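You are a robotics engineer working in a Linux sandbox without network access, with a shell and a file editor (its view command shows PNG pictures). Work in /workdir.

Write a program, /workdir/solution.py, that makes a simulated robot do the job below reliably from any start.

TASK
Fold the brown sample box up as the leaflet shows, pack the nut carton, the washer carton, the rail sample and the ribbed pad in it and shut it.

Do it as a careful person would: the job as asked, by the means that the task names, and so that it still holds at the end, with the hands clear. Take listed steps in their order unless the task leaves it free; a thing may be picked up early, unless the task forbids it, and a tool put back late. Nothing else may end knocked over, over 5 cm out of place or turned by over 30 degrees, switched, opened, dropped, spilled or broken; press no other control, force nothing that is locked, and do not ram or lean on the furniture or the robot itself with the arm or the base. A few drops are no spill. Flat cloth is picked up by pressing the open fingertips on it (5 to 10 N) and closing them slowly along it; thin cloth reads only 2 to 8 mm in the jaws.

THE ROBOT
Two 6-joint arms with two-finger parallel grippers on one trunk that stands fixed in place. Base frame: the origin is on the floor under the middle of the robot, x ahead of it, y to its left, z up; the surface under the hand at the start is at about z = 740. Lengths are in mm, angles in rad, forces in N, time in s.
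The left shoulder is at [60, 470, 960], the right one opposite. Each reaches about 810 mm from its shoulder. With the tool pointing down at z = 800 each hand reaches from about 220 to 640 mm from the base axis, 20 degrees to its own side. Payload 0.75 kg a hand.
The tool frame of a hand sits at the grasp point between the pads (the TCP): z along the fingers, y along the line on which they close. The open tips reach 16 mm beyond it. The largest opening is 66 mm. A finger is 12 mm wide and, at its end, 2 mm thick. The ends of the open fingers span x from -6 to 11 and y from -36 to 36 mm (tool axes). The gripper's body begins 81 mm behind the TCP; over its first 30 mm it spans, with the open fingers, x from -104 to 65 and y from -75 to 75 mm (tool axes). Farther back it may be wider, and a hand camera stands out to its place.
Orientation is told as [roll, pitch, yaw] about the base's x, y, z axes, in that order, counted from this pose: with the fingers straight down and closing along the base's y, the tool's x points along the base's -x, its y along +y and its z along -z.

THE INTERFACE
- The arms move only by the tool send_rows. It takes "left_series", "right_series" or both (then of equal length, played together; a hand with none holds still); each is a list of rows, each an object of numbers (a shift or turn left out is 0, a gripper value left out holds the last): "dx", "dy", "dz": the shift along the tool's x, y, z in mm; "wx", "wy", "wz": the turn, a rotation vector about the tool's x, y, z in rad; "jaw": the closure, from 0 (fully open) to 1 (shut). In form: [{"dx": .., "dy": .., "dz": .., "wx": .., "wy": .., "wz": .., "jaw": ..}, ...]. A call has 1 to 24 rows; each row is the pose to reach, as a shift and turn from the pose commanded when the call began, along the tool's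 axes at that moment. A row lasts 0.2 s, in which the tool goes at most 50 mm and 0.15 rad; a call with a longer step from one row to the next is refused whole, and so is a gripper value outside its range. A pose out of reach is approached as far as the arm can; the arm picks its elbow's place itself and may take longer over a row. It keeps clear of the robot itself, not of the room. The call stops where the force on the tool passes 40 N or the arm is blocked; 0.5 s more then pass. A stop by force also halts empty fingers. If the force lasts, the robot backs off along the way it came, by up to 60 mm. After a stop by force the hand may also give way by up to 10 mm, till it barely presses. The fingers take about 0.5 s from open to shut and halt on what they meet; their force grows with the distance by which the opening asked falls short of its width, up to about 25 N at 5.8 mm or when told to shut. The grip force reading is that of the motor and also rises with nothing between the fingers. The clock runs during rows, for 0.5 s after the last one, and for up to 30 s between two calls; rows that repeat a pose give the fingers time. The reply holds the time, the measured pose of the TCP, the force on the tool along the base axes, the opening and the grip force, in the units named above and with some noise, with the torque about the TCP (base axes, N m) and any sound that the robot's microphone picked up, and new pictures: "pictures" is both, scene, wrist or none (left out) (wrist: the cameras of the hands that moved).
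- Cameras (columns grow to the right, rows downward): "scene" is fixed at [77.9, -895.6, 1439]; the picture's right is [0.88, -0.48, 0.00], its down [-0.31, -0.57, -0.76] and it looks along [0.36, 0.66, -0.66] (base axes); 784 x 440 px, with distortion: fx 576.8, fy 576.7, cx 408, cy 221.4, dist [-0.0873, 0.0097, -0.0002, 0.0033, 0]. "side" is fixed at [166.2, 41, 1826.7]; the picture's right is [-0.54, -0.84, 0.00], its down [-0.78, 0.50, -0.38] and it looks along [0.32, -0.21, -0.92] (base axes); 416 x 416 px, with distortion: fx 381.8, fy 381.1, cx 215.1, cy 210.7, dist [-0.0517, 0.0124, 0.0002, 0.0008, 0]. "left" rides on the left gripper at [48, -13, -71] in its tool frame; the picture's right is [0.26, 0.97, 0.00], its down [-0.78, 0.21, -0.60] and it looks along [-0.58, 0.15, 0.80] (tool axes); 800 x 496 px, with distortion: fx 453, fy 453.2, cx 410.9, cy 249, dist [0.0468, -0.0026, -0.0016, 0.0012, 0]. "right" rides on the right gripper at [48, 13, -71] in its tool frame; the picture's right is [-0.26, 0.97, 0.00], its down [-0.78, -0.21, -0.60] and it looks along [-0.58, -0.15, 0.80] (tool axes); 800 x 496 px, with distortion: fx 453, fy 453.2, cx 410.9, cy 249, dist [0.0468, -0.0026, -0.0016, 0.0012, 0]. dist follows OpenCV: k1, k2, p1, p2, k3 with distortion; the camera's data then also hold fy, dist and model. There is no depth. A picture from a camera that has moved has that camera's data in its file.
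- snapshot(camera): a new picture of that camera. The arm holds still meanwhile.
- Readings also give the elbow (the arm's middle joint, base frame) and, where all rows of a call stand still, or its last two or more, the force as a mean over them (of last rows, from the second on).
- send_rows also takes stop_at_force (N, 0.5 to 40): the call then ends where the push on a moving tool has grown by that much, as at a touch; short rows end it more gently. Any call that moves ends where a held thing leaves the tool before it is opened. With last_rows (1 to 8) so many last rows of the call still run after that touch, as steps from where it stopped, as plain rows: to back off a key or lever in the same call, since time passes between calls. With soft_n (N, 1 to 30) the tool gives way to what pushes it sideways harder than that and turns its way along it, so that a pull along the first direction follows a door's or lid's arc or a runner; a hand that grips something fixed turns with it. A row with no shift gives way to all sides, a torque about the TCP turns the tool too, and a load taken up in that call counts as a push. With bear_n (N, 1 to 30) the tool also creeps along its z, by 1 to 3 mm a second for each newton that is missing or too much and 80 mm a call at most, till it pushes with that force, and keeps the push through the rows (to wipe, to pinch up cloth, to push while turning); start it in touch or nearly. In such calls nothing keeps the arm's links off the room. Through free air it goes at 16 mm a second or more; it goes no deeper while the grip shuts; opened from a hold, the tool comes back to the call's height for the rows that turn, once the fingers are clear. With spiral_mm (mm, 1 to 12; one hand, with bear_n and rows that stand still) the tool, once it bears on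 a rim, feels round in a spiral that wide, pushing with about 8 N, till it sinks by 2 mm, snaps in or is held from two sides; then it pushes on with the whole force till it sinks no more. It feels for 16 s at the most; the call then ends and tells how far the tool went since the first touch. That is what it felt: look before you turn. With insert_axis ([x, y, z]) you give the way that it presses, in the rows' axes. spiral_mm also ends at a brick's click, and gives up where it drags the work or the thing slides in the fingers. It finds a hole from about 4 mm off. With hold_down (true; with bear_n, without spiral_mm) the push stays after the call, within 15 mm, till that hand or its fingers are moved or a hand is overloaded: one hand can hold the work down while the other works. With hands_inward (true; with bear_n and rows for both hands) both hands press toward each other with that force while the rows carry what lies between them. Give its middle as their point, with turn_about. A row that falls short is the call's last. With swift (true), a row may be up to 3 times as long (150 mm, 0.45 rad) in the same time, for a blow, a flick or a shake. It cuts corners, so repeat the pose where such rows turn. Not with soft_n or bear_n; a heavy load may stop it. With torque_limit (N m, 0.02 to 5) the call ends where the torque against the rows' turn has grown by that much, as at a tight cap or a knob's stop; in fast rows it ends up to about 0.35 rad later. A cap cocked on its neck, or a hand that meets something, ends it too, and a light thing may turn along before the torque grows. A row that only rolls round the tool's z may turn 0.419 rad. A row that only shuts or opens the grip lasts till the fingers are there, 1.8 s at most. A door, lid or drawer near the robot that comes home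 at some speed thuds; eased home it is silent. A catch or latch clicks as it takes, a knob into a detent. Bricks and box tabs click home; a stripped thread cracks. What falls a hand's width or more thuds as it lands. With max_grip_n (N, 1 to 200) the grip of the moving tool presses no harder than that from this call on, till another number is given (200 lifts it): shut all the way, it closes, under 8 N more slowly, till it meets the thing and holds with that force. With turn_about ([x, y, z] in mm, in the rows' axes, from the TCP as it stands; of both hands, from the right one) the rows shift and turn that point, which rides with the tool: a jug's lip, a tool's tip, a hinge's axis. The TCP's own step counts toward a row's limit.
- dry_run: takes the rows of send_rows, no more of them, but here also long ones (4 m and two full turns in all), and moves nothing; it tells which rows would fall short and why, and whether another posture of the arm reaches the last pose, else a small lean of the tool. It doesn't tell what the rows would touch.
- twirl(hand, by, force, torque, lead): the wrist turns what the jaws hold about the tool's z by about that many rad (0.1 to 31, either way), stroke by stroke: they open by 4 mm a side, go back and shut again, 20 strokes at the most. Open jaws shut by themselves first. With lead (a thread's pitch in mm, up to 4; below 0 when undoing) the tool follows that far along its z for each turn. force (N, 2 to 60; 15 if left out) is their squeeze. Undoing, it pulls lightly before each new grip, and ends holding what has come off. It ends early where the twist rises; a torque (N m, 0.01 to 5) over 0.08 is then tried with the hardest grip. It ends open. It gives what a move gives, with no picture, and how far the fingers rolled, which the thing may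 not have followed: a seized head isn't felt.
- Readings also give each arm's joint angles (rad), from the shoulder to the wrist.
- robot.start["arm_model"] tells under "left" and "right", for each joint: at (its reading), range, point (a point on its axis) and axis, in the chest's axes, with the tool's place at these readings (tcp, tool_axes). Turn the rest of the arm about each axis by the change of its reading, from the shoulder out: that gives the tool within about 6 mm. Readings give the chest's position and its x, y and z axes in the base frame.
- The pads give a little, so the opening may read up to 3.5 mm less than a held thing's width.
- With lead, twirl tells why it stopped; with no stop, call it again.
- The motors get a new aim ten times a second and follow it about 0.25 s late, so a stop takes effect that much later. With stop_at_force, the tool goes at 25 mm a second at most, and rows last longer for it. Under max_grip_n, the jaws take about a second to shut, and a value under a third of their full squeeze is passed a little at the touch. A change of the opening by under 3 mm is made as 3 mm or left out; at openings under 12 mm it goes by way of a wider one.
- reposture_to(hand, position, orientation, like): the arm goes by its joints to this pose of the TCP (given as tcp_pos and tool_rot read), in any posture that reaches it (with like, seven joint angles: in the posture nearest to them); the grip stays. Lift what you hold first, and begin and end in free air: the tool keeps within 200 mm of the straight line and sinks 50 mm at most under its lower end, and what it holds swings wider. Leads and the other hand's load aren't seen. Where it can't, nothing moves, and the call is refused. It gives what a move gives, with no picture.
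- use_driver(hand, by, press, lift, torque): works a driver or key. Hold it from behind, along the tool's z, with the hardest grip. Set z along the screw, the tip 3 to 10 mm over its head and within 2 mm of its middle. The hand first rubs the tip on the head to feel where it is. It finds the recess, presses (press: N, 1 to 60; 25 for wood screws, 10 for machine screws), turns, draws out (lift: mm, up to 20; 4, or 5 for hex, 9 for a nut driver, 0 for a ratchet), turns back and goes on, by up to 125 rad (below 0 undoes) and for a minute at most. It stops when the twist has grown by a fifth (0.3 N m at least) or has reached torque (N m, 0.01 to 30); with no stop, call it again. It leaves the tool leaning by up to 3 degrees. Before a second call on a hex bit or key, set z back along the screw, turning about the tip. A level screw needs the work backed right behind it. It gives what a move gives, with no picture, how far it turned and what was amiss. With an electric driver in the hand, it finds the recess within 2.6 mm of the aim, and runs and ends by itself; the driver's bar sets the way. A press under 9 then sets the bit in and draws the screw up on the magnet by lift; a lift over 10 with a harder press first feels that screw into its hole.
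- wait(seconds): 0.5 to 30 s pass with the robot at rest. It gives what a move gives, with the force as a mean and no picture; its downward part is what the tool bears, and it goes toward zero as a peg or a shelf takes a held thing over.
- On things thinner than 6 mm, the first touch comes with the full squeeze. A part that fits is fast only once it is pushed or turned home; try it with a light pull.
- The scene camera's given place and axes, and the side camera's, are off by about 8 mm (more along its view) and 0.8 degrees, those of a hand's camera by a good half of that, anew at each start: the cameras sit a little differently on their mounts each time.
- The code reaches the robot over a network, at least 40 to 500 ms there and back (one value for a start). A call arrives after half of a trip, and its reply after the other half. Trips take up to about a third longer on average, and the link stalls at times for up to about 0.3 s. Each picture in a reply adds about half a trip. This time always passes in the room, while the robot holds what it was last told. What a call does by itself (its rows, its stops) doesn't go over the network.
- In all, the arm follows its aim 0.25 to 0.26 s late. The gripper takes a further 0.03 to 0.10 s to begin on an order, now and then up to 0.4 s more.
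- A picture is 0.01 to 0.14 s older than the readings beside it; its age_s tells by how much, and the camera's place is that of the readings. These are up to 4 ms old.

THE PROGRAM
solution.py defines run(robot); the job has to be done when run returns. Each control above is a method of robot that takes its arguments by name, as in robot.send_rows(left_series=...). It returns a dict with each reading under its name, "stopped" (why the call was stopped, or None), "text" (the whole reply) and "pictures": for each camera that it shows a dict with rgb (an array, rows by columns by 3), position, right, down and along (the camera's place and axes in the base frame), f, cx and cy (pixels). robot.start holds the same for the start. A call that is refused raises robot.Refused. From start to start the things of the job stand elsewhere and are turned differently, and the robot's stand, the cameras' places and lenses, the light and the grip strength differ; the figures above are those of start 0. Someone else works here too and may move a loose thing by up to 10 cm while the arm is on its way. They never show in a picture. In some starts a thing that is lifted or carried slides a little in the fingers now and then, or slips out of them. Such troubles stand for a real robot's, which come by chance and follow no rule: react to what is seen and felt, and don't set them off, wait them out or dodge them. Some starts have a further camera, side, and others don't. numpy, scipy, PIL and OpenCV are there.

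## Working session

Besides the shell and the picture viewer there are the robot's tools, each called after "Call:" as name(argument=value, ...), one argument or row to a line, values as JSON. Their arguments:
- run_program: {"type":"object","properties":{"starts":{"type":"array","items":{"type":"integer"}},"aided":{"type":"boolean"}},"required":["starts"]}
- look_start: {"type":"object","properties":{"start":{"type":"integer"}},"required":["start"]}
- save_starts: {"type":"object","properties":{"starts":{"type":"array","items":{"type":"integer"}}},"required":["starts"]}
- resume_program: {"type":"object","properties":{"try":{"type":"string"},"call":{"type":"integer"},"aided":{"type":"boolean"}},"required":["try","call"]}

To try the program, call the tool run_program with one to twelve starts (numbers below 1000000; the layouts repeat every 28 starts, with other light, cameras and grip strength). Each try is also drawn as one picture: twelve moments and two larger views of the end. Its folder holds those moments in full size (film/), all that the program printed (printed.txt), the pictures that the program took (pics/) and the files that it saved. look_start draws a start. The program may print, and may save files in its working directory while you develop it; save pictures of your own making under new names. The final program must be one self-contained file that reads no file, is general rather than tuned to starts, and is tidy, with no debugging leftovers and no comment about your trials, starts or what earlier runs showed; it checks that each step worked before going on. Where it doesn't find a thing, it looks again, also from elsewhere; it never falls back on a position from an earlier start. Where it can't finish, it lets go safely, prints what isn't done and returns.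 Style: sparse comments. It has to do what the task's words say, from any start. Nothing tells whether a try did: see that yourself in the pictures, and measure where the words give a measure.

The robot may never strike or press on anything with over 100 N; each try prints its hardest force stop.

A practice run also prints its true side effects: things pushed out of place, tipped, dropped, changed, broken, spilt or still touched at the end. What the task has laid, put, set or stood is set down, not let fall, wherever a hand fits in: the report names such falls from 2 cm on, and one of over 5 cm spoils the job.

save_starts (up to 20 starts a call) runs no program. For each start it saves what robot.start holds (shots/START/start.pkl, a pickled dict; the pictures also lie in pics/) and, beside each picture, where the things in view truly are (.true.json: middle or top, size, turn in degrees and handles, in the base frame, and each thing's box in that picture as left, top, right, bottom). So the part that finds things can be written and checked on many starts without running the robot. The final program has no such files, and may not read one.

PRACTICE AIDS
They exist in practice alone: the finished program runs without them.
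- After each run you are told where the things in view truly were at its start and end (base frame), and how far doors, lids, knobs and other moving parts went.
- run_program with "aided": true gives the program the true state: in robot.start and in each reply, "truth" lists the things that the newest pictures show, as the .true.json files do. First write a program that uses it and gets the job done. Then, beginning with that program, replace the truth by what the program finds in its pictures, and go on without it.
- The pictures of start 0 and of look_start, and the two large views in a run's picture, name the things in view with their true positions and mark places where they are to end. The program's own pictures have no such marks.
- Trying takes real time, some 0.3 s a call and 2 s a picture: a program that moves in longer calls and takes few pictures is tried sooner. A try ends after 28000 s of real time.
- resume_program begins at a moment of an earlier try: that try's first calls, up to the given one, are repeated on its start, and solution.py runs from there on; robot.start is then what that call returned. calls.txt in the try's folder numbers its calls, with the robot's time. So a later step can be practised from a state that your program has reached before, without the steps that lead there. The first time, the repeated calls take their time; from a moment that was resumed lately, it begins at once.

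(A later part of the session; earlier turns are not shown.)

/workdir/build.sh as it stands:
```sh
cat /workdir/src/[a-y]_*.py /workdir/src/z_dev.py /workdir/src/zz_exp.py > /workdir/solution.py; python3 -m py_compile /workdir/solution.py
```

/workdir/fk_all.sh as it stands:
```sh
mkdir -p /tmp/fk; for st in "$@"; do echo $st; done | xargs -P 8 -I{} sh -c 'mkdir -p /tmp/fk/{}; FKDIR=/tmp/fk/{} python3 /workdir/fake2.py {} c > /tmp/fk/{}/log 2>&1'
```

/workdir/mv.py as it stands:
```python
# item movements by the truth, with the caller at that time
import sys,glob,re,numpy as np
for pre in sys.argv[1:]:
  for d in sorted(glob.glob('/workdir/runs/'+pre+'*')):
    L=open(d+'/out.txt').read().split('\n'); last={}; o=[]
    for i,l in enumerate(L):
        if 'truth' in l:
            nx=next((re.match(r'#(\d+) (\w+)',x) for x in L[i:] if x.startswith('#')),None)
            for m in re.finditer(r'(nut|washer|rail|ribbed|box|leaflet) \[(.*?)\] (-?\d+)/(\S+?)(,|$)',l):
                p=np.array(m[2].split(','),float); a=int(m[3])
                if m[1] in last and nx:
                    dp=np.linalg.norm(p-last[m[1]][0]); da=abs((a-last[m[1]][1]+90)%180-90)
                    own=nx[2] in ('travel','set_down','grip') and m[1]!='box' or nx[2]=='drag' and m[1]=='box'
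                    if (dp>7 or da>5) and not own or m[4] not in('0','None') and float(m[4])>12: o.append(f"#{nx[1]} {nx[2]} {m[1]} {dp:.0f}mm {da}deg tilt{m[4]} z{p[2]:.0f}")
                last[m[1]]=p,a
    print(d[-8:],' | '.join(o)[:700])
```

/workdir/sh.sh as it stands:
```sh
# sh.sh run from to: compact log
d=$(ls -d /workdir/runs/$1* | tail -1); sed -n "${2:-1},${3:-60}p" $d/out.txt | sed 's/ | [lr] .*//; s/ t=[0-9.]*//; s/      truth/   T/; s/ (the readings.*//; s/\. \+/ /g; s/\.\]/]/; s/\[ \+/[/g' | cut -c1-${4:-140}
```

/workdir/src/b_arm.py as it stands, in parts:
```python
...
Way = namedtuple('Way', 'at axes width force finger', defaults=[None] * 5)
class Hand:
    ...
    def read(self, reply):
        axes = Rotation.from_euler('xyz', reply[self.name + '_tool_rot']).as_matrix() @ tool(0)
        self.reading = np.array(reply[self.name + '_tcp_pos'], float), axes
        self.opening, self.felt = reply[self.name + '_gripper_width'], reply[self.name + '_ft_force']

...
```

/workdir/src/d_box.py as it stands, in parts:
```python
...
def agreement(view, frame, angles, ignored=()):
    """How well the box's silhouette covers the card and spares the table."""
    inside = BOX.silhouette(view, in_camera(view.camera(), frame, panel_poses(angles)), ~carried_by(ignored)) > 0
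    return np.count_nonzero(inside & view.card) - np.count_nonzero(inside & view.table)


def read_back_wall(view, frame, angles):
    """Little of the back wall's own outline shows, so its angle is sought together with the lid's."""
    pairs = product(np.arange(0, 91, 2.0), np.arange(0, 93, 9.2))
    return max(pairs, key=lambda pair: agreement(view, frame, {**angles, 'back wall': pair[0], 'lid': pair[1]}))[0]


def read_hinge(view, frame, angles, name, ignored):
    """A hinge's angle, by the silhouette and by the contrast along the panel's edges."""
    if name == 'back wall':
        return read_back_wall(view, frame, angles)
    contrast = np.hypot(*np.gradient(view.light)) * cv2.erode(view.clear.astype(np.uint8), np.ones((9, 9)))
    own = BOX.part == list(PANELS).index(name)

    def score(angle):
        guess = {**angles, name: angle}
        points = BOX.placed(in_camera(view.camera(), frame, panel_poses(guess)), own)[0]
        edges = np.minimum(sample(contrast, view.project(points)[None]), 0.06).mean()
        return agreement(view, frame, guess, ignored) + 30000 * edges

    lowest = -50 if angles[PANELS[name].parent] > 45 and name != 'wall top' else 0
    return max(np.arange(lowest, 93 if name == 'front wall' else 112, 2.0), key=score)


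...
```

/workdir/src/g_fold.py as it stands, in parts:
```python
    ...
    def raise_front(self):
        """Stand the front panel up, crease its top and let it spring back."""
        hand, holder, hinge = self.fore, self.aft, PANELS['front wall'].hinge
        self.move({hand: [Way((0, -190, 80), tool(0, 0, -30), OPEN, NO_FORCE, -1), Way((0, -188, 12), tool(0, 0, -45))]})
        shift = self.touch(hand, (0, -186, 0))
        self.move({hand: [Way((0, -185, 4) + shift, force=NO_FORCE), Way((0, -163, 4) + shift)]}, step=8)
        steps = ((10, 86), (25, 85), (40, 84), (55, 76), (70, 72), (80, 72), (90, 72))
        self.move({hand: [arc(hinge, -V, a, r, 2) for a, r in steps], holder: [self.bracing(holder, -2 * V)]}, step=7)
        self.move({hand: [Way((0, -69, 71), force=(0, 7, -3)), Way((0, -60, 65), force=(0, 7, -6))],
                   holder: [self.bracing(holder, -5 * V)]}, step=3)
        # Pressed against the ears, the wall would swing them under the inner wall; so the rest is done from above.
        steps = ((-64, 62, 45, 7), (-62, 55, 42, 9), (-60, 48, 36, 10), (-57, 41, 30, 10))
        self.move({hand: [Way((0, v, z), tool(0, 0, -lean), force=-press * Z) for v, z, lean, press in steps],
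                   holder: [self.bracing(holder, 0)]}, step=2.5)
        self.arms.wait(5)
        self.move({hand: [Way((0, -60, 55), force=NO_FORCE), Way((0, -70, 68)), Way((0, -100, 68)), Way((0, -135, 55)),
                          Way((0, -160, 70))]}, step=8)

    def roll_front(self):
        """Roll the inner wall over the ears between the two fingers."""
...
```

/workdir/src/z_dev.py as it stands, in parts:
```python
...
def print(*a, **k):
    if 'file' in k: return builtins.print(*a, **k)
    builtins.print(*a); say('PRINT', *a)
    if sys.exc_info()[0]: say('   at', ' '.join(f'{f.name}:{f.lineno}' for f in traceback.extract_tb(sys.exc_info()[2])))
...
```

```bash
cd /workdir; python3 - <<'EOF'
p='src/d_box.py'; s=open(p).read()
old=s[s.index('def read_back_wall'):s.index('    contrast = np.hypot')]
new='''def read_wall(view, frame, angles, wall, rest):
    """Little of a raised wall's own outline shows, so its angle is sought with that of the panel it carries."""
    pairs = product(np.arange(0, 91, 2.0), np.arange(0, 93, 9.2))
    return max(pairs, key=lambda pair: agreement(view, frame, {**angles, wall: pair[0], rest: pair[1]}))[0]


def read_hinge(view, frame, angles, name, ignored):
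    """A hinge's angle, by the silhouette and by the contrast along the panel's edges."""
    if name == 'back wall' or name == 'front wall' and angles[name] > 20 and ignored:
        return read_wall(view, frame, angles, name, ignored[0])
'''
s=s.replace(old,new)
open(p,'w').write(s)
p='src/g_fold.py'; s=open(p).read()
s=s.replace("""                          Way((0, -160, 70))]}, step=8)
""","""                          Way((0, -160, 70))]}, step=8)
        self.angles['front wall'] = 50
""")
open(p,'w').write(s)
EOF
cat fake2.py | head -80; cat fk_sum.py
```

```text
import sys,os,pickle,numpy as np,cv2,col
from geo0 import truth
from fitout import boxpose
WD=os.environ.get('FKDIR','/workdir'); os.chdir(WD); G={'__name__':'x'}; exec(compile(open('/workdir/solution.py').read(),'solution.py','exec'),G); os.chdir('/workdir'); globals().update({k:v for k,v in G.items() if k[0]!='_' and k!='print'})
SIZES={'nut carton':((62,42,19),(110,70,160)),'washer carton':((62,42,19),(220,190,40)),'rail sample':((80,20,20),(190,195,195)),'ribbed pad':((45,45,18),(25,25,27))}
LEAF=col.Hull('leaflet',col.bx((-210,210),(-97,97),(0,265)),15)
INV={v:k for k,v in NAMES.items()}
class Fake:
    class Refused(Exception): pass
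    def __init__(s,st):
        s.start=pickle.load(open(f'shots/{st}/start.pkl','rb')); s.H={n:Hand(n,s.start) for n in ('left','right')}; s.r=dict(s.start,pictures={},text='',stopped=None); s.t=0
        x,y,a=boxpose(st); s.box=Frame(x,y,wrap(a,np.pi),1 if np.cos(a)>0 else -1); s.ang={}; t=truth(st)
        s.items={n:Frame(*t[n]['centre'][:2],np.radians(t[n]['yaw'])) for n in SIZES}; s.held={}; s.res={}; s.z={n:0 for n in SIZES}
        s.shapes={n:Shape([prism(rectangle(-a/2,a/2,-b/2,b/2),c)]) for n,((a,b,c),_) in SIZES.items()}
        s.leaf=t.get('leaflet')
    def send_rows(s,**k):
        r=dict(s.r); tracks={}
        for n,h in s.H.items():
            if n+'_series' not in k: continue
            a=np.array([[0]*7]+[[w[x] for x in ROW_KEYS] for w in k[n+'_series']],float); Q=Rotation.from_rotvec(a[:,3:6]); p,R=h.sent
            assert len(a)<=25 and norm(np.diff(a[:,:3],axis=0),axis=1).max()<=50 and (Q[:-1].inv()*Q[1:]).magnitude().max()<=.15 and 0<=a[:,6].min() and a[:,6].max()<=1
            qs=np.array([h.inverse(p+R@x[:3],R@turn(x[3:6])) for x in a]); jump=abs(np.diff(qs,axis=0)).max()
            if jump>.4 or qs[:,4].min()<.36: print('   wrist',n,G['caller'](),jump.round(2),qs[:,4].min().round(2))
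            p,R=h.sent=p+R@a[-1,:3],R@turn(a[-1,3:6]); tip,ax=s.job_hand(n).aim if s.final else (p+R@TIP,R)
            w=66*(1-a[-1,6])
            for m,f in s.items.items():
                if norm(f.origin[:2]-tip[:2])<15 and tip[2]<760+s.z[m] and w<SIZES[m][0][1] and n not in s.held: s.held[n]=(m,ax.T@(f.origin+s.z[m]*Z-tip),ax.T@f.axes)
            if n in s.held:
                m,d,A=s.held[n]; o=tip+ax@d; A=ax@A; s.items[m]=Frame(o[0],o[1],np.arctan2(A[1,0],A[0,0])); s.z[m]=max(o[2]-740,0)
                if w>SIZES[m][0][1]: del s.held[n]
                else: w=SIZES[m][0][1]-1
            q=h.inverse(p,R)+s.job_hand(n).lag(p-200*R[:,2]); p,R=h.forward(q)
            r[n+'_tcp_pos']=p; r[n+'_tool_rot']=Rotation.from_matrix(R@tool(0)).as_euler('xyz'); r[n+'_gripper_width']=w; r[n+'_ft_force']=np.array([0,0,12.]) if tip[2]<748 else 14*Z; h.read(r)
        s.t+=.2*len(a)+.5; r['time_s']=round(s.t,1); s.r=r; return r
    final=False
    def job_hand(s,n): return getattr(s.job.arms,n)
    def wait(s,seconds): s.t+=seconds; return s.r
    def snapshot(s,camera):
        h=s.H[camera]; pic=dict(s.start['pictures'][camera]); c,a=h.camera(h.inverse(*h.reading),np.zeros(6),np.zeros(6)); pic.update(position=c,right=a[:,0],down=a[:,1],along=a[:,2])
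        v=View.__new__(View); v.lens=pic; v.size=(496,800); v.hand=h; v.opening=h.opening; im=np.zeros((496,800,3),np.uint8)+np.uint8([88,110,87])
        P=in_camera((c,a),s.box,panel_poses(s.ang)); pts=BOX.placed(P)[0]; px=v.project(pts); W=panel_poses(s.ang)
        for k in sorted(range(len(PANELS)),key=lambda k:-(norm(pts[BOX.part==k].mean(0))+1000*(k==0))):
            m=np.zeros(v.size,np.uint8); sel=(BOX.part==k)&(pts[:,2]>10)
            if sel.any(): fill_hull(m,px[sel]); im[m>0]=np.array((185,160,125))*(0.75+0.25*abs(W[0][k][2,2])+0.1*abs(W[0][k][0,2]))
        for n,f in s.items.items(): im[s.shapes[n].silhouette(v,in_camera((c,a),f,(np.eye(3)[None],s.z[n]*Z[None])))>0]=SIZES[n][1]
        im[FINGERS.silhouette(v,v.fingers(np.zeros(6)))>0]=(35,36,39); pic['rgb']=im; cv2.imwrite(WD+'/last.png',im[...,::-1])
        return dict(pictures={camera:pic},text='',stopped=None,truth=[dict(name=n,centre=[round(float(x),1) for x in (*f.origin[:2],s.z[n])],yaw=round(float(np.degrees(f.pose[2])))) for n,f in s.items.items()])
def check(fk,arms,rows):
    B=col.box(fk.box.origin,fk.box.axes*[1,1,1],{INV.get(k,k):v for k,v in fk.ang.items()}); res={}
    def put(d,pre,lim):
        for k,v in d.items():
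            k=pre+(k if isinstance(k,str) else '/'.join(k))
            if v<lim: res[k]=min(v,res.get(k,99))
    n=max([len(r) for r in rows.values()])
    for i in sorted(set(list(range(0,n,2))+[n-1])):
        H={}
        for h in arms.hands:
            p,R,w=rows[h][min(i,len(rows[h])-1)] if h in rows else (*h.aim,h.width); q=h.joints(p,R); H[h]=col.hand(h.name,p-R@TIP,R,w,h.links(q)[0][2])
            if h in rows and i<len(rows[h]):
                t=h.name[0]+':'; put(col.dist(H[h],[(col.PLAT,np.zeros(3),np.eye(3))]),t,15); put(col.low(H[h][2:]),t+'low ',15); put(col.dist(H[h][2:],B),t,8)
                if fk.leaf: put(col.dist(H[h],[(LEAF,np.array([*fk.leaf['centre'][:2],740.]),turn(np.radians(fk.leaf['yaw'])*Z))]),t,25)
                if p[2]>740+60: put(col.dist(H[h][:2],B[1:]),t,6)
        put(col.dist(*H.values()),'LR:',14)
    if res: print(G['caller'](),' '.join(f'{k}={v:.0f}' for k,v in sorted(res.items(),key=lambda x:x[1])[:5]))
if __name__=='__main__':
    fk=Fake(int(sys.argv[1])); rows={}; joints=Hand.joints; plan=Hand.plan; mv=Arms.move; init=Job.__init__
    def plan2(h,*a):
        log=[]; links=h.links; old=Hand.lean_in
        def spy(s,p,R): R=old(s,p,R); log.append((p,R)); return R
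        Hand.lean_in=spy
        try: out=plan(h,*a)
        finally: Hand.lean_in=old
        rows[h]=[(*h.forward(h.inverse(p,R)),66*(1-j)) for p,R,j in out]; k=[]
        for p,R,w in rows[h]:
            j=min(range(len(log)),key=lambda j:norm(log[j][0]-p-R@TIP)+50*norm(log[j][1]-R)); k.append((*log[j],w))
        rows[h]=k; return out
    def mv2(arms,*a,**k):
        rows.clear(); mv(arms,*a,**k)
        if len(sys.argv)>2: check(fk,arms,rows)
    def init2(j,r): init(j,r); fk.job=j
import sys,re
common=r'^(lift|bend|touch|roll_front|latch_front|raise_front|raise_lid|shut|tuck_lid|look|push_ear|LOOK|SEE|STEP|CAL|\{|PRINT done)|wrist \w+ push_ear|^set_down:\d+ .:stalk/lid=\d$'
for st in sys.argv[1:]:
    L=open(f'/tmp/fk/{st}/log').read().split('\n'); seen={}
    for l in L:
        if l.strip() and not re.search(common,l): seen.setdefault(re.sub(r'=-?\d+|[\d.]+ [\d.]+$','',l),l)
    o=open(f'/tmp/fk/{st}/out.txt').read()
    print('==',st,'grips',len(re.findall(r' grip:',o))//3,'drags',len(re.findall(r' drag:',o))//4,' | '.join(list(seen.values())[-7:])[:420])
```

```bash
cd /workdir; sh build.sh; time timeout 570 sh fk_all.sh 0 1 2 3 4 5 6 7 8 9 ; python3 fk_sum.py 0 1 2 3 4 5 6 7 8 9
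```

```text
== 0 grips 6 drags 1 rise:898 r:finger-/inner wall=-1 LR:stalk/rail=14 | hold:1296 r:rail/left back ear=7 r:rail/right back ear=7 | bear_down:902 r:rail/left back ear=7 r:rail/right back ear=7 | rise:898 r:rail/left back ear=7 r:rail/right back ear=7 | done 866.8
== 1 grips 6 drags 1 rise:898 r:finger-/inner wall=-1 LR:stalk/rail=14 | hold:1296 r:rail/left back ear=7 r:rail/right back ear=7 | bear_down:902 r:rail/left back ear=7 r:rail/right back ear=7 | rise:898 r:rail/left back ear=7 r:rail/right back ear=7 | done 876.6
== 2 grips 6 drags 1 rise:898 r:finger-/inner wall=-1 LR:stalk/rail=13 | hold:1296 r:rail/left back ear=7 r:rail/right back ear=7 | bear_down:902 r:rail/left back ear=7 r:rail/right back ear=7 | rise:898 r:rail/left back ear=7 r:rail/right back ear=7 | done 861.7
== 3 grips 4 drags 1 hold:1296 r:rail/left back ear=7 r:rail/right back ear=7 | bear_down:902 r:rail/left back ear=7 r:rail/right back ear=7 | rise:898 r:rail/left back ear=7 r:rail/right back ear=7 |    wrist left grip:1066 0.06 0.35 |    wrist left grip:1067 0.0 0.35 |    wrist left grip:1071 0.1 0.35 | done 801.8
== 4 grips 5 drags 1    wrist left grip:1067 0.0 0.36 |    wrist left grip:1071 0.05 0.36 | rise:898 r:finger-/inner wall=-1 LR:stalk/rail=13 | hold:1296 r:rail/left back ear=7 r:rail/right back ear=7 | bear_down:902 r:rail/left back ear=7 r:rail/right back ear=7 | rise:898 r:rail/left back ear=7 r:rail/right back ear=7 | done 837.9
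== 5 grips 6 drags 1 rise:898 r:finger-/inner wall=-1 LR:stalk/rail=13 | hold:1296 r:rail/left back ear=7 r:rail/right back ear=7 | bear_down:902 r:rail/left back ear=7 r:rail/right back ear=7 | rise:898 r:rail/left back ear=7 r:rail/right back ear=7 | done 860.6
== 6 grips 5 drags 1 rise:898 l:finger+/inner wall=-1 LR:rail/stalk=13 | hold:1296 l:rail/left back ear=7 l:rail/right back ear=8 | bear_down:902 l:rail/left back ear=7 l:rail/right back ear=8 | rise:898 l:rail/left back ear=7 l:rail/right back ear=8 | done 831.7
== 7 grips 6 drags 1 rise:898 r:finger-/inner wall=-1 LR:stalk/rail=13 | hold:1296 r:rail/left back ear=7 r:rail/right back ear=8 | bear_down:902 r:rail/left back ear=7 r:rail/right back ear=8 | rise:898 r:rail/left back ear=7 r:rail/right back ear=8 | done 855.3
== 8 grips 4 drags 1 rise:898 r:finger-/inner wall=-1 LR:stalk/rail=13 | hold:1296 r:rail/left back ear=7 r:rail/right back ear=7 | bear_down:902 r:rail/left back ear=7 r:rail/right back ear=7 | rise:898 r:rail/left back ear=7 r:rail/right back ear=7 | done 805.3
== 9 grips 6 drags 1 rise:898 r:finger-/inner wall=-1 LR:stalk/rail=14 | hold:1296 r:rail/left back ear=7 r:rail/right back ear=7 | bear_down:902 r:rail/left back ear=7 r:rail/right back ear=7 | rise:898 r:rail/left back ear=7 r:rail/right back ear=7 | done 860.8
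real	2m26.602s
user	4m46.875s
sys	0m2.067s
```

```bash
cd /workdir; (sh fk_all.sh 10 11 12 13 14 15 16 17 18 19 20 21 22 23 24 25 26 27 > /tmp/fk/all.log 2>&1 &) ; echo started
```

```text
started
```

Call:
run_program(
  starts=[149,150,152,153,154,155],
  aided=true,
)

```text
start 149: the program ran to its end; ended at 1435 s after 542 calls; force stops 0; side effects: none; picture: runs/061_start149/film.png
truly, at the start (base frame, mm): brown sample box middle [368.0, -15.0, 741.0], turned 30.0 degrees; nut carton middle [570.0, 212.0, 749.0], turned 96.0 degrees; brown sample box inside top [368.0, -13.0, 743.0], turned 30.0 degrees; washer carton middle [452.0, 323.0, 749.0], turned 62.0 degrees; rail sample middle [403.0, -355.0, 750.0], turned -52.0 degrees; ribbed pad middle [601.0, -263.0, 749.0], turned -177.0 degrees; brown sample box wall top middle [432.0, -126.0, 741.0], turned to -0.0 degrees (shut 90.0, open 0.0); brown sample box left front ear middle [315.0, -163.0, 741.0], turned to -0.0 degrees (shut 90.0, open 0.0); brown sample box inner wall middle [445.0, -149.0, 741.0], turned to -0.0 degrees (shut 90.0, open 0.0); brown sample box front wall middle [418.0, -102.0, 741.0], turned to -0.0 degrees (shut 90.0, open 0.0); brown sample box left side middle [264.0, -75.0, 741.0], turned to 0.0 degrees (shut 90.0, open 0.0); brown sample box lid middle [271.0, 156.0, 741.0], turned to -0.0 degrees (shut 90.0, open 0.0); brown sample box back wall middle [318.0, 73.0, 741.0], turned to -0.0 degrees (shut 90.0, open 0.0); brown sample box right lid wing middle [365.0, 213.0, 741.0], turned to 0.0 degrees (shut 90.0, open 0.0); brown sample box right front ear middle [524.0, -44.0, 741.0], turned to -0.0 degrees (shut 90.0, open 0.0);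 brown sample box right back ear middle [423.0, 132.0, 741.0], turned to 0.0 degrees (shut 90.0, open 0.0)
truly, at the end (base frame, mm): brown sample box middle [397.0, -43.0, 741.0], turned -9.0 degrees; nut carton middle [444.0, -34.0, 752.0], turned 84.0 degrees; brown sample box inside top [397.0, -41.0, 743.0], turned -9.0 degrees; washer carton middle [357.0, -5.0, 752.0], turned 82.0 degrees; rail sample middle [399.0, -25.0, 753.0], turned 81.0 degrees; ribbed pad middle [349.0, -70.0, 752.0], turned -99.0 degrees; brown sample box wall top middle [386.0, -115.0, 790.0], turned to 81.2 degrees (shut 90.0, open 0.0); brown sample box front wall middle [385.0, -119.0, 766.0], turned to 89.5 degrees (shut 90.0, open 0.0); brown sample box inner wall middle [387.0, -112.0, 767.0], turned to 97.8 degrees (shut 90.0, open 0.0); brown sample box lid flap middle [387.0, -107.0, 767.0], turned to 86.0 degrees (shut 90.0, open 0.0); brown sample box left front ear middle [319.0, -105.0, 766.0], turned to 89.6 degrees (shut 90.0, open 0.0); brown sample box right front ear middle [453.0, -125.0, 766.0], turned to 89.6 degrees (shut 90.0, open 0.0); brown sample box back wall middle [409.0, 34.0, 766.0], turned to 87.5 degrees (shut 90.0, open 0.0); brown sample box lid middle [398.0, -36.0, 788.0], turned to 93.7 degrees (shut 90.0, open 0.0); brown sample box left back ear middle [339.0, 40.0, 766.0], turned to 89.4 degrees (shut 90.0, open 0.0); brown sample box right back ear middle [477.0, 19.0, 766.0], turned to 89.8 degrees (shut 90.0, open 0.0)
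truly, parts that move: brown sample box wall top turns from 90 (shut) to 0 (open) degrees: -0 at the start, -0.1 to 98.8 on the way, 81.2 at the end; brown sample box left front ear turns from 90 (shut) to 0 (open) degrees: -0 at the start, -23.4 to 150.7 on the way, 89.6 at the end; brown sample box inner wall turns from 90 (shut) to 0 (open) degrees: -0 at the start, -0 to 109.6 on the way, 97.8 at the end; brown sample box front wall turns from 90 (shut) to 0 (open) degrees: -0 at the start, -0 to 90.8 on the way, 89.5 at the end; brown sample box left side turns from 90 (shut) to 0 (open) degrees: 0 at the start, 0 to 144.5 on the way, 88.8 at the end; brown sample box lid turns from 90 (shut) to 0 (open) degrees: -0 at the start, -0.1 to 93.7 on the way, 93.7 at the end; brown sample box back wall turns from 90 (shut) to 0 (open) degrees: -0 at the start, -0.2 to 90.5 on the way, 87.5 at the end; brown sample box right lid wing turns from 90 (shut) to 0 (open) degrees: 0 at the start, 0 to 155.8 on the way, 91.8 at the end
crease the wings and the flap: the wing does not stay folded
done 1434.4

start 150: the program ran to its end; ended at 1745 s after 994 calls; force stops 0; side effects: sb rail on the floor; sb rail was dropped, not set down; picture: runs/061_start150/film.png
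truly, at the start (base frame, mm): brown sample box middle [419.0, -127.0, 741.0], turned 2.0 degrees; nut carton middle [635.0, 244.0, 749.0], turned 130.0 degrees; brown sample box inside top [419.0, -125.0, 743.0], turned 2.0 degrees; washer carton middle [436.0, 243.0, 749.0], turned 3.0 degrees; rail sample middle [662.0, -347.0, 750.0], turned 153.0 degrees; ribbed pad middle [541.0, -361.0, 749.0], turned -63.0 degrees; brown sample box wall top middle [424.0, -255.0, 741.0], turned to -0.0 degrees (shut 90.0, open 0.0); brown sample box inner wall middle [425.0, -282.0, 741.0], turned to 0.0 degrees (shut 90.0, open 0.0); brown sample box front wall middle [423.0, -227.0, 741.0], turned to -0.0 degrees (shut 90.0, open 0.0); brown sample box right front ear middle [543.0, -224.0, 741.0], turned to -0.0 degrees (shut 90.0, open 0.0); brown sample box left front ear middle [303.0, -234.0, 741.0], turned to -0.0 degrees (shut 90.0, open 0.0); brown sample box right side middle [540.0, -122.0, 741.0], turned to 0.0 degrees (shut 90.0, open 0.0); brown sample box left side middle [299.0, -131.0, 741.0], turned to 0.0 degrees (shut 90.0, open 0.0); brown sample box left lid wing middle [301.0, 68.0, 741.0], turned to 0.0 degrees (shut 90.0, open 0.0); brown sample box back wall middle [415.0, -26.0, 741.0], turned to -0.0 degrees (shut 90.0, open 0.0); brown sample box left back ear middle [295.0, -31.0, 741.0], turned to 0.0 degrees (shut 90.0, open 0.0)
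truly, at the end (base frame, mm): brown sample box middle [408.0, -52.0, 741.0], turned -9.0 degrees; nut carton middle [456.0, -41.0, 752.0], turned 84.0 degrees; brown sample box inside top [408.0, -50.0, 743.0], turned -9.0 degrees; washer carton middle [368.0, -18.0, 752.0], turned -98.0 degrees; rail sample middle [510.0, -411.0, 10.0], turned 157.0 degrees; ribbed pad middle [541.0, -361.0, 749.0], turned -63.0 degrees; brown sample box lid flap middle [443.0, 177.0, 872.0], turned to 55.7 degrees (shut 90.0, open 0.0); post cap middle [520.0, 445.0, 750.0], turned -90.0 degrees; brown sample box right lid wing middle [524.0, 98.0, 827.0], turned to 91.0 degrees (shut 90.0, open 0.0); brown sample box lid middle [434.0, 120.0, 811.0], turned to 0.9 degrees (shut 90.0, open 0.0); pipe saddle middle [595.0, 445.0, 755.0], turned -90.0 degrees; locking pin middle [418.0, 455.0, 755.0], turned -90.0 degrees; brown sample box left lid wing middle [343.0, 126.0, 827.0], turned to 94.3 degrees (shut 90.0, open 0.0); brown sample box right front ear middle [464.0, -135.0, 766.0], turned to 89.6 degrees (shut 90.0, open 0.0); brown sample box wall top middle [397.0, -125.0, 790.0], turned to 80.3 degrees (shut 90.0, open 0.0); pin rest middle [415.0, 485.0, 748.0], turned -90.0 degrees
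truly, parts that move: brown sample box wall top turns from 90 (shut) to 0 (open) degrees: -0 at the start, -0.1 to 99.1 on the way, 80.3 at the end; brown sample box inner wall turns from 90 (shut) to 0 (open) degrees: 0 at the start, 0 to 109.4 on the way, 98.7 at the end; brown sample box front wall turns from 90 (shut) to 0 (open) degrees: -0 at the start, -0 to 90.9 on the way, 89.5 at the end; brown sample box right front ear turns from 90 (shut) to 0 (open) degrees: -0 at the start, -16.1 to 140.8 on the way, 89.6 at the end; brown sample box left front ear turns from 90 (shut) to 0 (open) degrees: -0 at the start, -27.9 to 149.1 on the way, 89.6 at the end; brown sample box right side turns from 90 (shut) to 0 (open) degrees: 0 at the start, 0 to 142 on the way, 88.7 at the end; brown sample box left side turns from 90 (shut) to 0 (open) degrees: 0 at the start, 0 to 146.3 on the way, 88.9 at the end; brown sample box left lid wing turns from 90 (shut) to 0 (open) degrees: 0 at the start, 0 to 159 on the way, 94.3 at the end
pack the rail sample: stopped in row 4 (right hand): the held thing left the tool; the commanded pose is now the measured one
pack the rail sample: the rail sample could not be approached
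pack the rail sample: the rail sample does not lie well in the box
pack the rail sample: the rail sample could not be approached
Not done pack the rail sample

start 152: the program ran to its end; ended at 976 s after 415 calls; force stops 0; side effects: none; picture: runs/061_start152/film.png
truly, at the start (base frame, mm): brown sample box middle [420.0, -125.0, 741.0], turned -20.0 degrees; nut carton middle [431.0, 298.0, 749.0], turned -84.0 degrees; brown sample box inside top [421.0, -124.0, 743.0], turned -20.0 degrees; washer carton middle [438.0, 410.0, 749.0], turned -172.0 degrees; rail sample middle [574.0, -359.0, 750.0], turned -147.0 degrees; ribbed pad middle [483.0, -395.0, 749.0], turned -122.0 degrees; brown sample box front wall middle [385.0, -220.0, 741.0], turned to -0.0 degrees (shut 90.0, open 0.0); brown sample box wall top middle [376.0, -245.0, 741.0], turned to -0.0 degrees (shut 90.0, open 0.0); brown sample box left lid wing middle [386.0, 100.0, 741.0], turned to 0.0 degrees (shut 90.0, open 0.0); brown sample box inner wall middle [366.0, -270.0, 741.0], turned to 0.0 degrees (shut 90.0, open 0.0); brown sample box left front ear middle [272.0, -179.0, 741.0], turned to -0.0 degrees (shut 90.0, open 0.0); brown sample box left back ear middle [342.0, 11.0, 741.0], turned to 0.0 degrees (shut 90.0, open 0.0); brown sample box left side middle [307.0, -83.0, 741.0], turned to 0.0 degrees (shut 90.0, open 0.0); brown sample box right front ear middle [497.0, -263.0, 741.0], turned to -0.0 degrees (shut 90.0, open 0.0); brown sample box right side middle [533.0, -167.0, 741.0], turned to 0.0 degrees (shut 90.0, open 0.0); brown sample box lid middle [489.0, 59.0, 741.0], turned to 0.0 degrees (shut 90.0, open 0.0)
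truly, at the end (base frame, mm): brown sample box middle [401.0, -42.0, 741.0], turned -7.0 degrees; brown sample box inside top [401.0, -40.0, 743.0], turned -7.0 degrees; washer carton middle [359.0, -5.0, 752.0], turned 82.0 degrees; rail sample middle [402.0, -22.0, 753.0], turned -97.0 degrees; ribbed pad middle [348.0, -74.0, 752.0], turned -7.0 degrees; brown sample box wall top middle [391.0, -115.0, 790.0], turned to 81.8 degrees (shut 90.0, open 0.0); brown sample box front wall middle [391.0, -118.0, 766.0], turned to 89.5 degrees (shut 90.0, open 0.0); brown sample box inner wall middle [392.0, -111.0, 767.0], turned to 97.2 degrees (shut 90.0, open 0.0); brown sample box lid flap middle [392.0, -107.0, 765.0], turned to 87.0 degrees (shut 90.0, open 0.0); brown sample box left front ear middle [324.0, -106.0, 766.0], turned to 89.6 degrees (shut 90.0, open 0.0); brown sample box back wall middle [411.0, 35.0, 766.0], turned to 89.0 degrees (shut 90.0, open 0.0); brown sample box lid middle [402.0, -36.0, 787.0], turned to 93.0 degrees (shut 90.0, open 0.0); brown sample box left back ear middle [341.0, 40.0, 766.0], turned to 89.5 degrees (shut 90.0, open 0.0); brown sample box right back ear middle [479.0, 22.0, 766.0], turned to 90.0 degrees (shut 90.0, open 0.0); brown sample box left lid wing middle [311.0, -27.0, 769.0], turned to 93.5 degrees (shut 90.0, open 0.0); brown sample box left side middle [305.0, -29.0, 766.0], turned to 89.4 degrees (shut 90.0, open 0.0)
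truly, parts that move: brown sample box front wall turns from 90 (shut) to 0 (open) degrees: -0 at the start, -0.1 to 90.8 on the way, 89.5 at the end; brown sample box wall top turns from 90 (shut) to 0 (open) degrees: -0 at the start, -0.7 to 98.3 on the way, 81.8 at the end; brown sample box left lid wing turns from 90 (shut) to 0 (open) degrees: 0 at the start, 0 to 157.8 on the way, 93.5 at the end; brown sample box inner wall turns from 90 (shut) to 0 (open) degrees: 0 at the start, -0.7 to 107 on the way, 97.2 at the end; brown sample box left front ear turns from 90 (shut) to 0 (open) degrees: -0 at the start, -26.3 to 152.1 on the way, 89.6 at the end; brown sample box left back ear turns from 90 (shut) to 0 (open) degrees: 0 at the start, -26.2 to 149 on the way, 89.5 at the end; brown sample box left side turns from 90 (shut) to 0 (open) degrees: 0 at the start, 0 to 145.5 on the way, 89.4 at the end; brown sample box right front ear turns from 90 (shut) to 0 (open) degrees: -0 at the start, -18.1 to 141.3 on the way, 89.6 at the end
done 975.5

start 153: the program ran to its end; ended at 890 s after 429 calls; force stops 0; side effects: none; picture: runs/061_start153/film.png
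truly, at the start (base frame, mm): brown sample box middle [439.0, -20.0, 741.0], turned -6.0 degrees; nut carton middle [444.0, 424.0, 749.0], turned 42.0 degrees; brown sample box inside top [439.0, -18.0, 743.0], turned -6.0 degrees; washer carton middle [607.0, 364.0, 749.0], turned 149.0 degrees; rail sample middle [484.0, -284.0, 750.0], turned 42.0 degrees; ribbed pad middle [621.0, -373.0, 749.0], turned -167.0 degrees; brown sample box left front ear middle [309.0, -110.0, 741.0], turned to -0.0 degrees (shut 90.0, open 0.0); brown sample box left side middle [319.0, -8.0, 741.0], turned to 0.0 degrees (shut 90.0, open 0.0); brown sample box front wall middle [429.0, -120.0, 741.0], turned to -0.0 degrees (shut 90.0, open 0.0); brown sample box wall top middle [426.0, -147.0, 741.0], turned to -0.0 degrees (shut 90.0, open 0.0); brown sample box inner wall middle [423.0, -174.0, 741.0], turned to 0.0 degrees (shut 90.0, open 0.0); brown sample box left lid wing middle [349.0, 189.0, 741.0], turned to 0.0 degrees (shut 90.0, open 0.0); brown sample box left back ear middle [329.0, 92.0, 741.0], turned to 0.0 degrees (shut 90.0, open 0.0); brown sample box back wall middle [449.0, 80.0, 741.0], turned to -0.0 degrees (shut 90.0, open 0.0); brown sample box right front ear middle [549.0, -134.0, 741.0], turned to -0.0 degrees (shut 90.0, open 0.0); brown sample box lid middle [458.0, 175.0, 741.0], turned to 0.0 degrees (shut 90.0, open 0.0)
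truly, at the end (base frame, mm): brown sample box middle [407.0, -51.0, 741.0], turned -9.0 degrees; nut carton middle [455.0, -41.0, 752.0], turned -97.0 degrees; washer carton middle [366.0, -15.0, 752.0], turned 81.0 degrees; rail sample middle [409.0, -34.0, 753.0], turned 81.0 degrees; ribbed pad middle [357.0, -85.0, 752.0], turned -99.0 degrees; brown sample box wall top middle [395.0, -124.0, 790.0], turned to 79.7 degrees (shut 90.0, open 0.0); brown sample box front wall middle [394.0, -127.0, 766.0], turned to 89.5 degrees (shut 90.0, open 0.0); brown sample box inner wall middle [395.0, -120.0, 767.0], turned to 99.3 degrees (shut 90.0, open 0.0); brown sample box lid flap middle [396.0, -116.0, 765.0], turned to 86.5 degrees (shut 90.0, open 0.0); brown sample box left front ear middle [328.0, -113.0, 766.0], turned to 89.6 degrees (shut 90.0, open 0.0); brown sample box right front ear middle [461.0, -135.0, 766.0], turned to 89.6 degrees (shut 90.0, open 0.0); brown sample box back wall middle [419.0, 25.0, 766.0], turned to 88.5 degrees (shut 90.0, open 0.0); brown sample box lid middle [408.0, -45.0, 787.0], turned to 93.4 degrees (shut 90.0, open 0.0); brown sample box left back ear middle [350.0, 32.0, 766.0], turned to 89.5 degrees (shut 90.0, open 0.0); brown sample box right back ear middle [487.0, 10.0, 766.0], turned to 89.6 degrees (shut 90.0, open 0.0); brown sample box left lid wing middle [318.0, -33.0, 769.0], turned to 93.3 degrees (shut 90.0, open 0.0)
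truly, parts that move: brown sample box left front ear turns from 90 (shut) to 0 (open) degrees: -0 at the start, -23.5 to 154.4 on the way, 89.6 at the end; brown sample box left side turns from 90 (shut) to 0 (open) degrees: 0 at the start, 0 to 144.5 on the way, 88.7 at the end; brown sample box front wall turns from 90 (shut) to 0 (open) degrees: -0 at the start, -0.1 to 90.9 on the way, 89.5 at the end; brown sample box wall top turns from 90 (shut) to 0 (open) degrees: -0 at the start, -0.1 to 98.1 on the way, 79.7 at the end; brown sample box inner wall turns from 90 (shut) to 0 (open) degrees: 0 at the start, 0 to 109.4 on the way, 99.3 at the end; brown sample box left lid wing turns from 90 (shut) to 0 (open) degrees: 0 at the start, 0 to 157.5 on the way, 93.3 at the end; brown sample box left back ear turns from 90 (shut) to 0 (open) degrees: 0 at the start, -23.4 to 150.6 on the way, 89.5 at the end; brown sample box back wall turns from 90 (shut) to 0 (open) degrees: -0 at the start, -0.2 to 90.5 on the way, 88.5 at the end
pack the ribbed pad: the ribbed pad does not lie well in the box
done 890.0

start 154: the program ran to its end; ended at 1808 s after 951 calls; force stops 1, the hardest at 40 N; side effects: none; picture: runs/061_start154/film.png
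truly, at the start (base frame, mm): brown sample box middle [422.0, -78.0, 741.0], turned 24.0 degrees; nut carton middle [563.0, 189.0, 749.0], turned 90.0 degrees; brown sample box inside top [421.0, -77.0, 743.0], turned 24.0 degrees; washer carton middle [479.0, 245.0, 749.0], turned 167.0 degrees; rail sample middle [571.0, -382.0, 750.0], turned -166.0 degrees; ribbed pad middle [446.0, -412.0, 749.0], turned -121.0 degrees; brown sample box left front ear middle [354.0, -221.0, 741.0], turned to -0.0 degrees (shut 90.0, open 0.0); brown sample box left side middle [312.0, -127.0, 741.0], turned to 0.0 degrees (shut 90.0, open 0.0); brown sample box front wall middle [463.0, -170.0, 741.0], turned to -0.0 degrees (shut 90.0, open 0.0); brown sample box wall top middle [474.0, -195.0, 741.0], turned to -0.0 degrees (shut 90.0, open 0.0); brown sample box inner wall middle [485.0, -220.0, 741.0], turned to 0.0 degrees (shut 90.0, open 0.0); brown sample box left lid wing middle [240.0, 59.0, 741.0], turned to 0.0 degrees (shut 90.0, open 0.0); brown sample box lid middle [342.0, 101.0, 741.0], turned to 0.0 degrees (shut 90.0, open 0.0); brown sample box lid flap middle [305.0, 184.0, 741.0], turned to 0.0 degrees (shut 90.0, open 0.0); brown sample box back wall middle [381.0, 14.0, 741.0], turned to -0.0 degrees (shut 90.0, open 0.0); brown sample box left back ear middle [271.0, -36.0, 741.0], turned to 0.0 degrees (shut 90.0, open 0.0)
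truly, at the end (base frame, mm): brown sample box middle [437.0, -18.0, 741.0], turned -7.0 degrees; nut carton middle [486.0, -8.0, 752.0], turned 85.0 degrees; brown sample box inside top [437.0, -17.0, 743.0], turned -7.0 degrees; washer carton middle [394.0, 12.0, 752.0], turned 83.0 degrees; rail sample middle [433.0, -1.0, 753.0], turned -97.0 degrees; ribbed pad middle [477.0, 20.0, 771.0], turned -11.0 degrees; brown sample box lid flap middle [466.0, 209.0, 874.0], turned to 57.8 degrees (shut 90.0, open 0.0); brown sample box lid middle [459.0, 154.0, 812.0], turned to 1.8 degrees (shut 90.0, open 0.0); brown sample box left lid wing middle [368.0, 157.0, 828.0], turned to 94.7 degrees (shut 90.0, open 0.0); brown sample box right lid wing middle [548.0, 133.0, 828.0], turned to 93.6 degrees (shut 90.0, open 0.0); post cap middle [470.0, 445.0, 750.0], turned -90.0 degrees; pipe saddle middle [545.0, 445.0, 755.0], turned -90.0 degrees; brown sample box wall top middle [427.0, -91.0, 789.0], turned to 92.8 degrees (shut 90.0, open 0.0); brown sample box right front ear middle [494.0, -100.0, 766.0], turned to 89.6 degrees (shut 90.0, open 0.0); brown sample box front wall middle [427.0, -95.0, 766.0], turned to 89.4 degrees (shut 90.0, open 0.0); locking pin middle [368.0, 455.0, 755.0], turned -90.0 degrees
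truly, parts that move: brown sample box left front ear turns from 90 (shut) to 0 (open) degrees: -0 at the start, -27.9 to 150 on the way, 89.6 at the end; brown sample box left side turns from 90 (shut) to 0 (open) degrees: 0 at the start, 0 to 146.2 on the way, 89.6 at the end; brown sample box front wall turns from 90 (shut) to 0 (open) degrees: -0 at the start, -0 to 90.8 on the way, 89.4 at the end; brown sample box wall top turns from 90 (shut) to 0 (open) degrees: -0 at the start, -0.1 to 98.8 on the way, 92.8 at the end; brown sample box inner wall turns from 90 (shut) to 0 (open) degrees: 0 at the start, 0 to 109.7 on the way, 86.3 at the end; brown sample box left lid wing turns from 90 (shut) to 0 (open) degrees: 0 at the start, 0 to 159.7 on the way, 94.7 at the end; brown sample box lid turns from 90 (shut) to 0 (open) degrees: 0 at the start, -0.1 to 16.5 on the way, 1.8 at the end; brown sample box lid flap turns from 90 (shut) to 0 (open) degrees: 0 at the start, 0 to 116.1 on the way, 57.8 at the end
pack the ribbed pad: stopped in row 12 (right hand): the force on the tool passed its limit at 40 N (the readings are from after the stop); the commanded pose is now the measured one
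pack the ribbed pad: the right hand is not where it was sent
pack the ribbed pad: the ribbed pad could not be approached
pack the ribbed pad: the ribbed pad could not be approached
Not done pack the ribbed pad

start 155: the program ran to its end; ended at 993 s after 437 calls; force stops 0; side effects: none; picture: runs/061_start155/film.png
truly, at the start (base frame, mm): brown sample box middle [409.0, -120.0, 741.0], turned 3.0 degrees; nut carton middle [449.0, 279.0, 749.0], turned -140.0 degrees; brown sample box inside top [409.0, -118.0, 743.0], turned 3.0 degrees; washer carton middle [594.0, 213.0, 749.0], turned 0.0 degrees; rail sample middle [354.0, -354.0, 750.0], turned 156.0 degrees; ribbed pad middle [558.0, -402.0, 749.0], turned -141.0 degrees; brown sample box left front ear middle [294.0, -228.0, 741.0], turned to -0.0 degrees (shut 90.0, open 0.0); brown sample box wall top middle [416.0, -248.0, 741.0], turned to -0.0 degrees (shut 90.0, open 0.0); brown sample box front wall middle [415.0, -220.0, 741.0], turned to -0.0 degrees (shut 90.0, open 0.0); brown sample box inner wall middle [417.0, -274.0, 741.0], turned to 0.0 degrees (shut 90.0, open 0.0); brown sample box left side middle [289.0, -126.0, 741.0], turned to 0.0 degrees (shut 90.0, open 0.0); brown sample box left lid wing middle [289.0, 74.0, 741.0], turned to 0.0 degrees (shut 90.0, open 0.0); brown sample box left back ear middle [284.0, -26.0, 741.0], turned to 0.0 degrees (shut 90.0, open 0.0); brown sample box right front ear middle [535.0, -216.0, 741.0], turned to -0.0 degrees (shut 90.0, open 0.0); brown sample box lid middle [399.0, 76.0, 741.0], turned to 0.0 degrees (shut 90.0, open 0.0); brown sample box back wall middle [404.0, -19.0, 741.0], turned to -0.0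 degrees (shut 90.0, open 0.0)
truly, at the end (base frame, mm): brown sample box middle [398.0, -50.0, 741.0], turned -9.0 degrees; nut carton middle [449.0, -42.0, 752.0], turned 84.0 degrees; brown sample box inside top [398.0, -48.0, 743.0], turned -9.0 degrees; washer carton middle [358.0, -16.0, 752.0], turned -98.0 degrees; rail sample middle [403.0, -34.0, 753.0], turned -98.0 degrees; ribbed pad middle [348.0, -84.0, 752.0], turned -99.0 degrees; brown sample box wall top middle [387.0, -122.0, 790.0], turned to 82.0 degrees (shut 90.0, open 0.0); brown sample box front wall middle [387.0, -125.0, 766.0], turned to 89.5 degrees (shut 90.0, open 0.0); brown sample box inner wall middle [388.0, -118.0, 767.0], turned to 97.0 degrees (shut 90.0, open 0.0); brown sample box lid flap middle [388.0, -114.0, 766.0], turned to 85.7 degrees (shut 90.0, open 0.0); brown sample box left front ear middle [320.0, -112.0, 766.0], turned to 89.6 degrees (shut 90.0, open 0.0); brown sample box right front ear middle [454.0, -132.0, 766.0], turned to 89.6 degrees (shut 90.0, open 0.0); brown sample box back wall middle [410.0, 27.0, 766.0], turned to 87.5 degrees (shut 90.0, open 0.0); brown sample box lid middle [399.0, -43.0, 788.0], turned to 94.0 degrees (shut 90.0, open 0.0); brown sample box left back ear middle [340.0, 33.0, 766.0], turned to 90.1 degrees (shut 90.0, open 0.0); brown sample box right back ear middle [478.0, 12.0, 766.0], turned to 90.2 degrees (shut 90.0, open 0.0)
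truly, parts that move: brown sample box left front ear turns from 90 (shut) to 0 (open) degrees: -0 at the start, -27.9 to 150.6 on the way, 89.6 at the end; brown sample box wall top turns from 90 (shut) to 0 (open) degrees: -0 at the start, -0.2 to 99.1 on the way, 82 at the end; brown sample box front wall turns from 90 (shut) to 0 (open) degrees: -0 at the start, -0 to 90.9 on the way, 89.5 at the end; brown sample box inner wall turns from 90 (shut) to 0 (open) degrees: 0 at the start, -0.3 to 106.3 on the way, 97 at the end; brown sample box left side turns from 90 (shut) to 0 (open) degrees: 0 at the start, 0 to 146.7 on the way, 89.6 at the end; brown sample box left lid wing turns from 90 (shut) to 0 (open) degrees: 0 at the start, 0 to 155.5 on the way, 92.2 at the end; brown sample box left back ear turns from 90 (shut) to 0 (open) degrees: 0 at the start, -27.9 to 152.8 on the way, 90.1 at the end; brown sample box right front ear turns from 90 (shut) to 0 (open) degrees: -0 at the start, -18.1 to 139.8 on the way, 89.6 at the end
done 992.3
```

```bash
cd /workdir; python3 mv.py 061_start150 061_start154 061_start153; grep -n "STEP 9\|STOP\|PRINT" runs/061_start150/out.txt | cut -c1-150
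```

```text
start150 #350 travel rail 259mm 39deg tilt129 z560 | #352 let_go rail 568mm 32deg tilt180 z10
start154 #24 approach nut 86mm 4deg tilt0 z750 | #408 grip box 32mm 0deg tilt0 z741 | #452 travel ribbed 114mm 0deg tilt13 z837 | #453 set_down ribbed 56mm 0deg tilt13 z781 | #454 set_down ribbed 11mm 1deg tilt14 z776
start153 
435:STEP 9 pack the rail sample 341
446:   STOP stopped in row 4 (right hand): the held thing left the tool; the commanded pose is now the measured 
449:PRINT pack the rail sample: stopped in row 4 (right hand): the held thing left the tool; the commanded pose is now the measured one
558:PRINT pack the rail sample: the rail sample could not be approached
667:PRINT pack the rail sample: the rail sample does not lie well in the box
806:PRINT pack the rail sample: the rail sample could not be approached
812:PRINT Not done pack the rail sample
```

```bash
cd /workdir; sh sh.sh 061_start150 435 470 170; python3 - <<'EOF'
import pickle
D=pickle.load(open('/workdir/runs/061_start150/log.pkl','rb'))
for i in (347,348,349): print(i+1, D['log'][i]['text'][:900].replace('\n',' | ')); print()
EOF
```

```text
STEP 9 pack the rail sample 341
#342 approach:1038 r [360 -70 130] lag [0.1 -2.7 -3.3] w64.8
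#343 travel:1008 r [575 -416 115] lag [0.8  0.9 -1.4] w64.8
SEE 344 rail sample [607.4 -434.7] 150 (80, 20, 20) 2.85 [603.0, -437.0, 750.0] 152.0
#345 approach:1042 r [581 -420 58] lag [-0.8  2.7 -1.5] w64.8
SEE 346 rail sample [607.6 -434.6] 151 (80, 20, 20) 2.88 [603.0, -437.0, 750.0] 152.0
#347 grip:1066 r [608 -435 8] lag [0.3  3.8 -0.5] w64.8
   T rail [604, -435, 750] 150/0
#348 grip:1067 r [608 -435 8] lag [0 3.4 -2 ] w19.5
   T rail [603, -436, 789] 150/0
#349 grip:1071 r [608 -435 46] lag [-0.6  3.1 -1 ] w19.5
   STOP stopped in row 4 (right hand): the held thing left the tool; the commanded pose is now the measured 
   T rail [553, -546, 560] -171/129
#350 travel:1008 r [605 -428 95] lag [0 0 0.] w10.8
PRINT pack the rail sample: stopped in row 4 (right hand): the held thing left the tool; the commanded pose is now the measured one
   at attempt:1569 pack:1208 put_in:1200 carry:1097 travel:1008 wrapper:1635 move:286
   ! heard: thud, thud, thud
   T rail [510, -411, 10] 157/180
#352 let_go:1556 l [423 281 227] lag [-0.4 -0.3  0.1] w51.0
#353 rise:898 l [423 281 228] lag [-1.4 -0.2 -0.8] w51.0
#354 let_go:1556 r [605 -428 95] lag [0.2 -0 -2.3] w10.8
#355 let_go:1560 r [599 -427 155] lag [1.5  0.2 -1 ] w10.8
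#356 rise:898 r [599 -427 155] lag [1.4  0.5 -0.8] w10.8
#357 look:974 r [-20 -160 210] lag [1.1  0.9 -2.6] w66.0
LOOK 358 [410.7 -49.3] -8.7 back wall=32/35? lid=8/1?
#359 approach:1038 r [366 -205 210] lag [1.7  0.8 -2.1] w66.0
#360 travel:1008 r [573 -416 115] lag [1 1.2 -2.3] w66.0
SEE 361 rail sample False [510.0, -411.0, 10.0] 157.0
#362 travel:1008 r [498 -442 250] lag [3.6  2.1 -0.7] w66.0
SEE 363 rail sample False [510.0, -411.0, 10.0] 157.0
#364 travel:1008 r [545 -525 250] lag [0.7  1.5 -2.7] w66.0
SEE 365 rail sample False [510.0, -411.0, 10.0] 157.0
#366 rise:898 l [423 281 242] lag [-0.7 -0 -3 ] w51.0
#367 rise:898 r [545 -525 250] lag [0.9  1.4 -2.6] w66.0
#369 survey:918 l [400 140 282] lag [-0.9  1.5 -3.4] w66.0
#372 survey:918 l [440 350 300] lag [-0.1 -0.3 -2.7] w66.0
348 time_s: 804.8 | left_tcp_pos: [422.2, 282.8, 986.0] | left_tool_rot: [-0.019, -0.375, -1.69] | left_ft_force: [5.5, -1.0, -0.4] | left_mean force: [4.79, -1.53, -0.52] | left_torque: [0.05, -0.06, 0.01] | left_gripper_width: 51.0 | left_grip_force: 0.1 | left_joint angles: [0.297, 0.145, 0.0, 1.684, 0.389, 1.286, -1.503] | left_elbow: [157.9, 440.0, 1248.0] | right_tcp_pos: [604.3, -435.2, 762.7] | right_tool_rot: [-0.018, -0.073, -0.475] | right_ft_force: [-0.4, 0.8, 2.9] | right_mean force: [0.44, -0.09, 3.5] | right_torque: [-0.03, -0.17, 0.02] | right_gripper_width: 19.5 | right_grip_force: 27.9 | right_joint angles: [0.084, 0.888, 0.0, 1.173, -0.061, 1.03, 0.588] | right_elbow: [329.1, -447.8, 1102.9] | right joints allow a turn about the tool's z of: [2.443, -3.665] | chest position: [-0.3, 0.2, 959.8] | chest axes: [[1.0, 0.0, 0.0001], [0.0, 1.0, -0.0001], [-0.0001, 0.0001, 1.0]]

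349 time_s: 806.2 | left_tcp_pos: [422.3, 283.1, 986.2] | left_tool_rot: [-0.019, -0.375, -1.69] | left_ft_force: [5.0, -1.7, -0.4] | left_torque: [0.05, -0.04, 0.02] | left_gripper_width: 51.0 | left_grip_force: 0.1 | left_joint angles: [0.297, 0.143, 0.0, 1.684, 0.389, 1.286, -1.503] | left_elbow: [157.0, 440.0, 1248.1] | right_tcp_pos: [603.7, -435.6, 801.6] | right_tool_rot: [-0.016, -0.07, -0.471] | right_ft_force: [2.0, 0.0, -7.0] | right_torque: [-0.09, -0.24, 0.01] | right_gripper_width: 19.5 | right_grip_force: 28.5 | right_joint angles: [0.082, 0.819, 0.0, 1.168, -0.056, 1.107, 0.576] | right_elbow: [319.0, -449.0, 1122.1] | right joints allow a turn about the tool's z of: [2.443, -3.491] | chest position: [-0.2, 0.1, 959.8] | chest axes: [[1.0, 0.0, 0.0], [0.0, 1.0, 0.0], [0.0, 0.0, 1.0]]

350 time_s: 807.8 | left_tcp_pos: [422.2, 283.3, 986.2] | left_tool_rot: [-0.019, -0.375, -1.69] | left_ft_force: [1.7, 0.0, 1.1] | left_torque: [-0.08, 0.06, 0.0] | left_gripper_width: 51.0 | left_grip_force: 0.0 | left_joint angles: [0.297, 0.143, 0.0, 1.684, 0.387, 1.286, -1.503] | left_elbow: [157.0, 440.0, 1248.1] | right_tcp_pos: [601.2, -432.5, 850.7] | right_tool_rot: [-0.007, -0.082, -0.435] | right_ft_force: [-13.7, -2.3, -0.4] | right_torque: [0.2, -0.23, 0.01] | right_gripper_width: 10.8 | right_grip_force: 0.1 | right_joint angles: [0.086, 0.728, 0.0, 1.162, -0.051, 1.183, 0.538] | right_elbow: [303.2, -449.1, 1143.9] | right joints allow a turn about the tool's z of: [2.443, -3.491] | chest position: [-0.2, 0.1, 959.8] | chest axes: [[1.0, 0.0, 0.0], [0.0, 1.0, 0.0001], [0.0, -0.0001, 1.0]] | stopped in row 4 (right hand): the held thing left the tool; the commanded pose is now the measured one
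```

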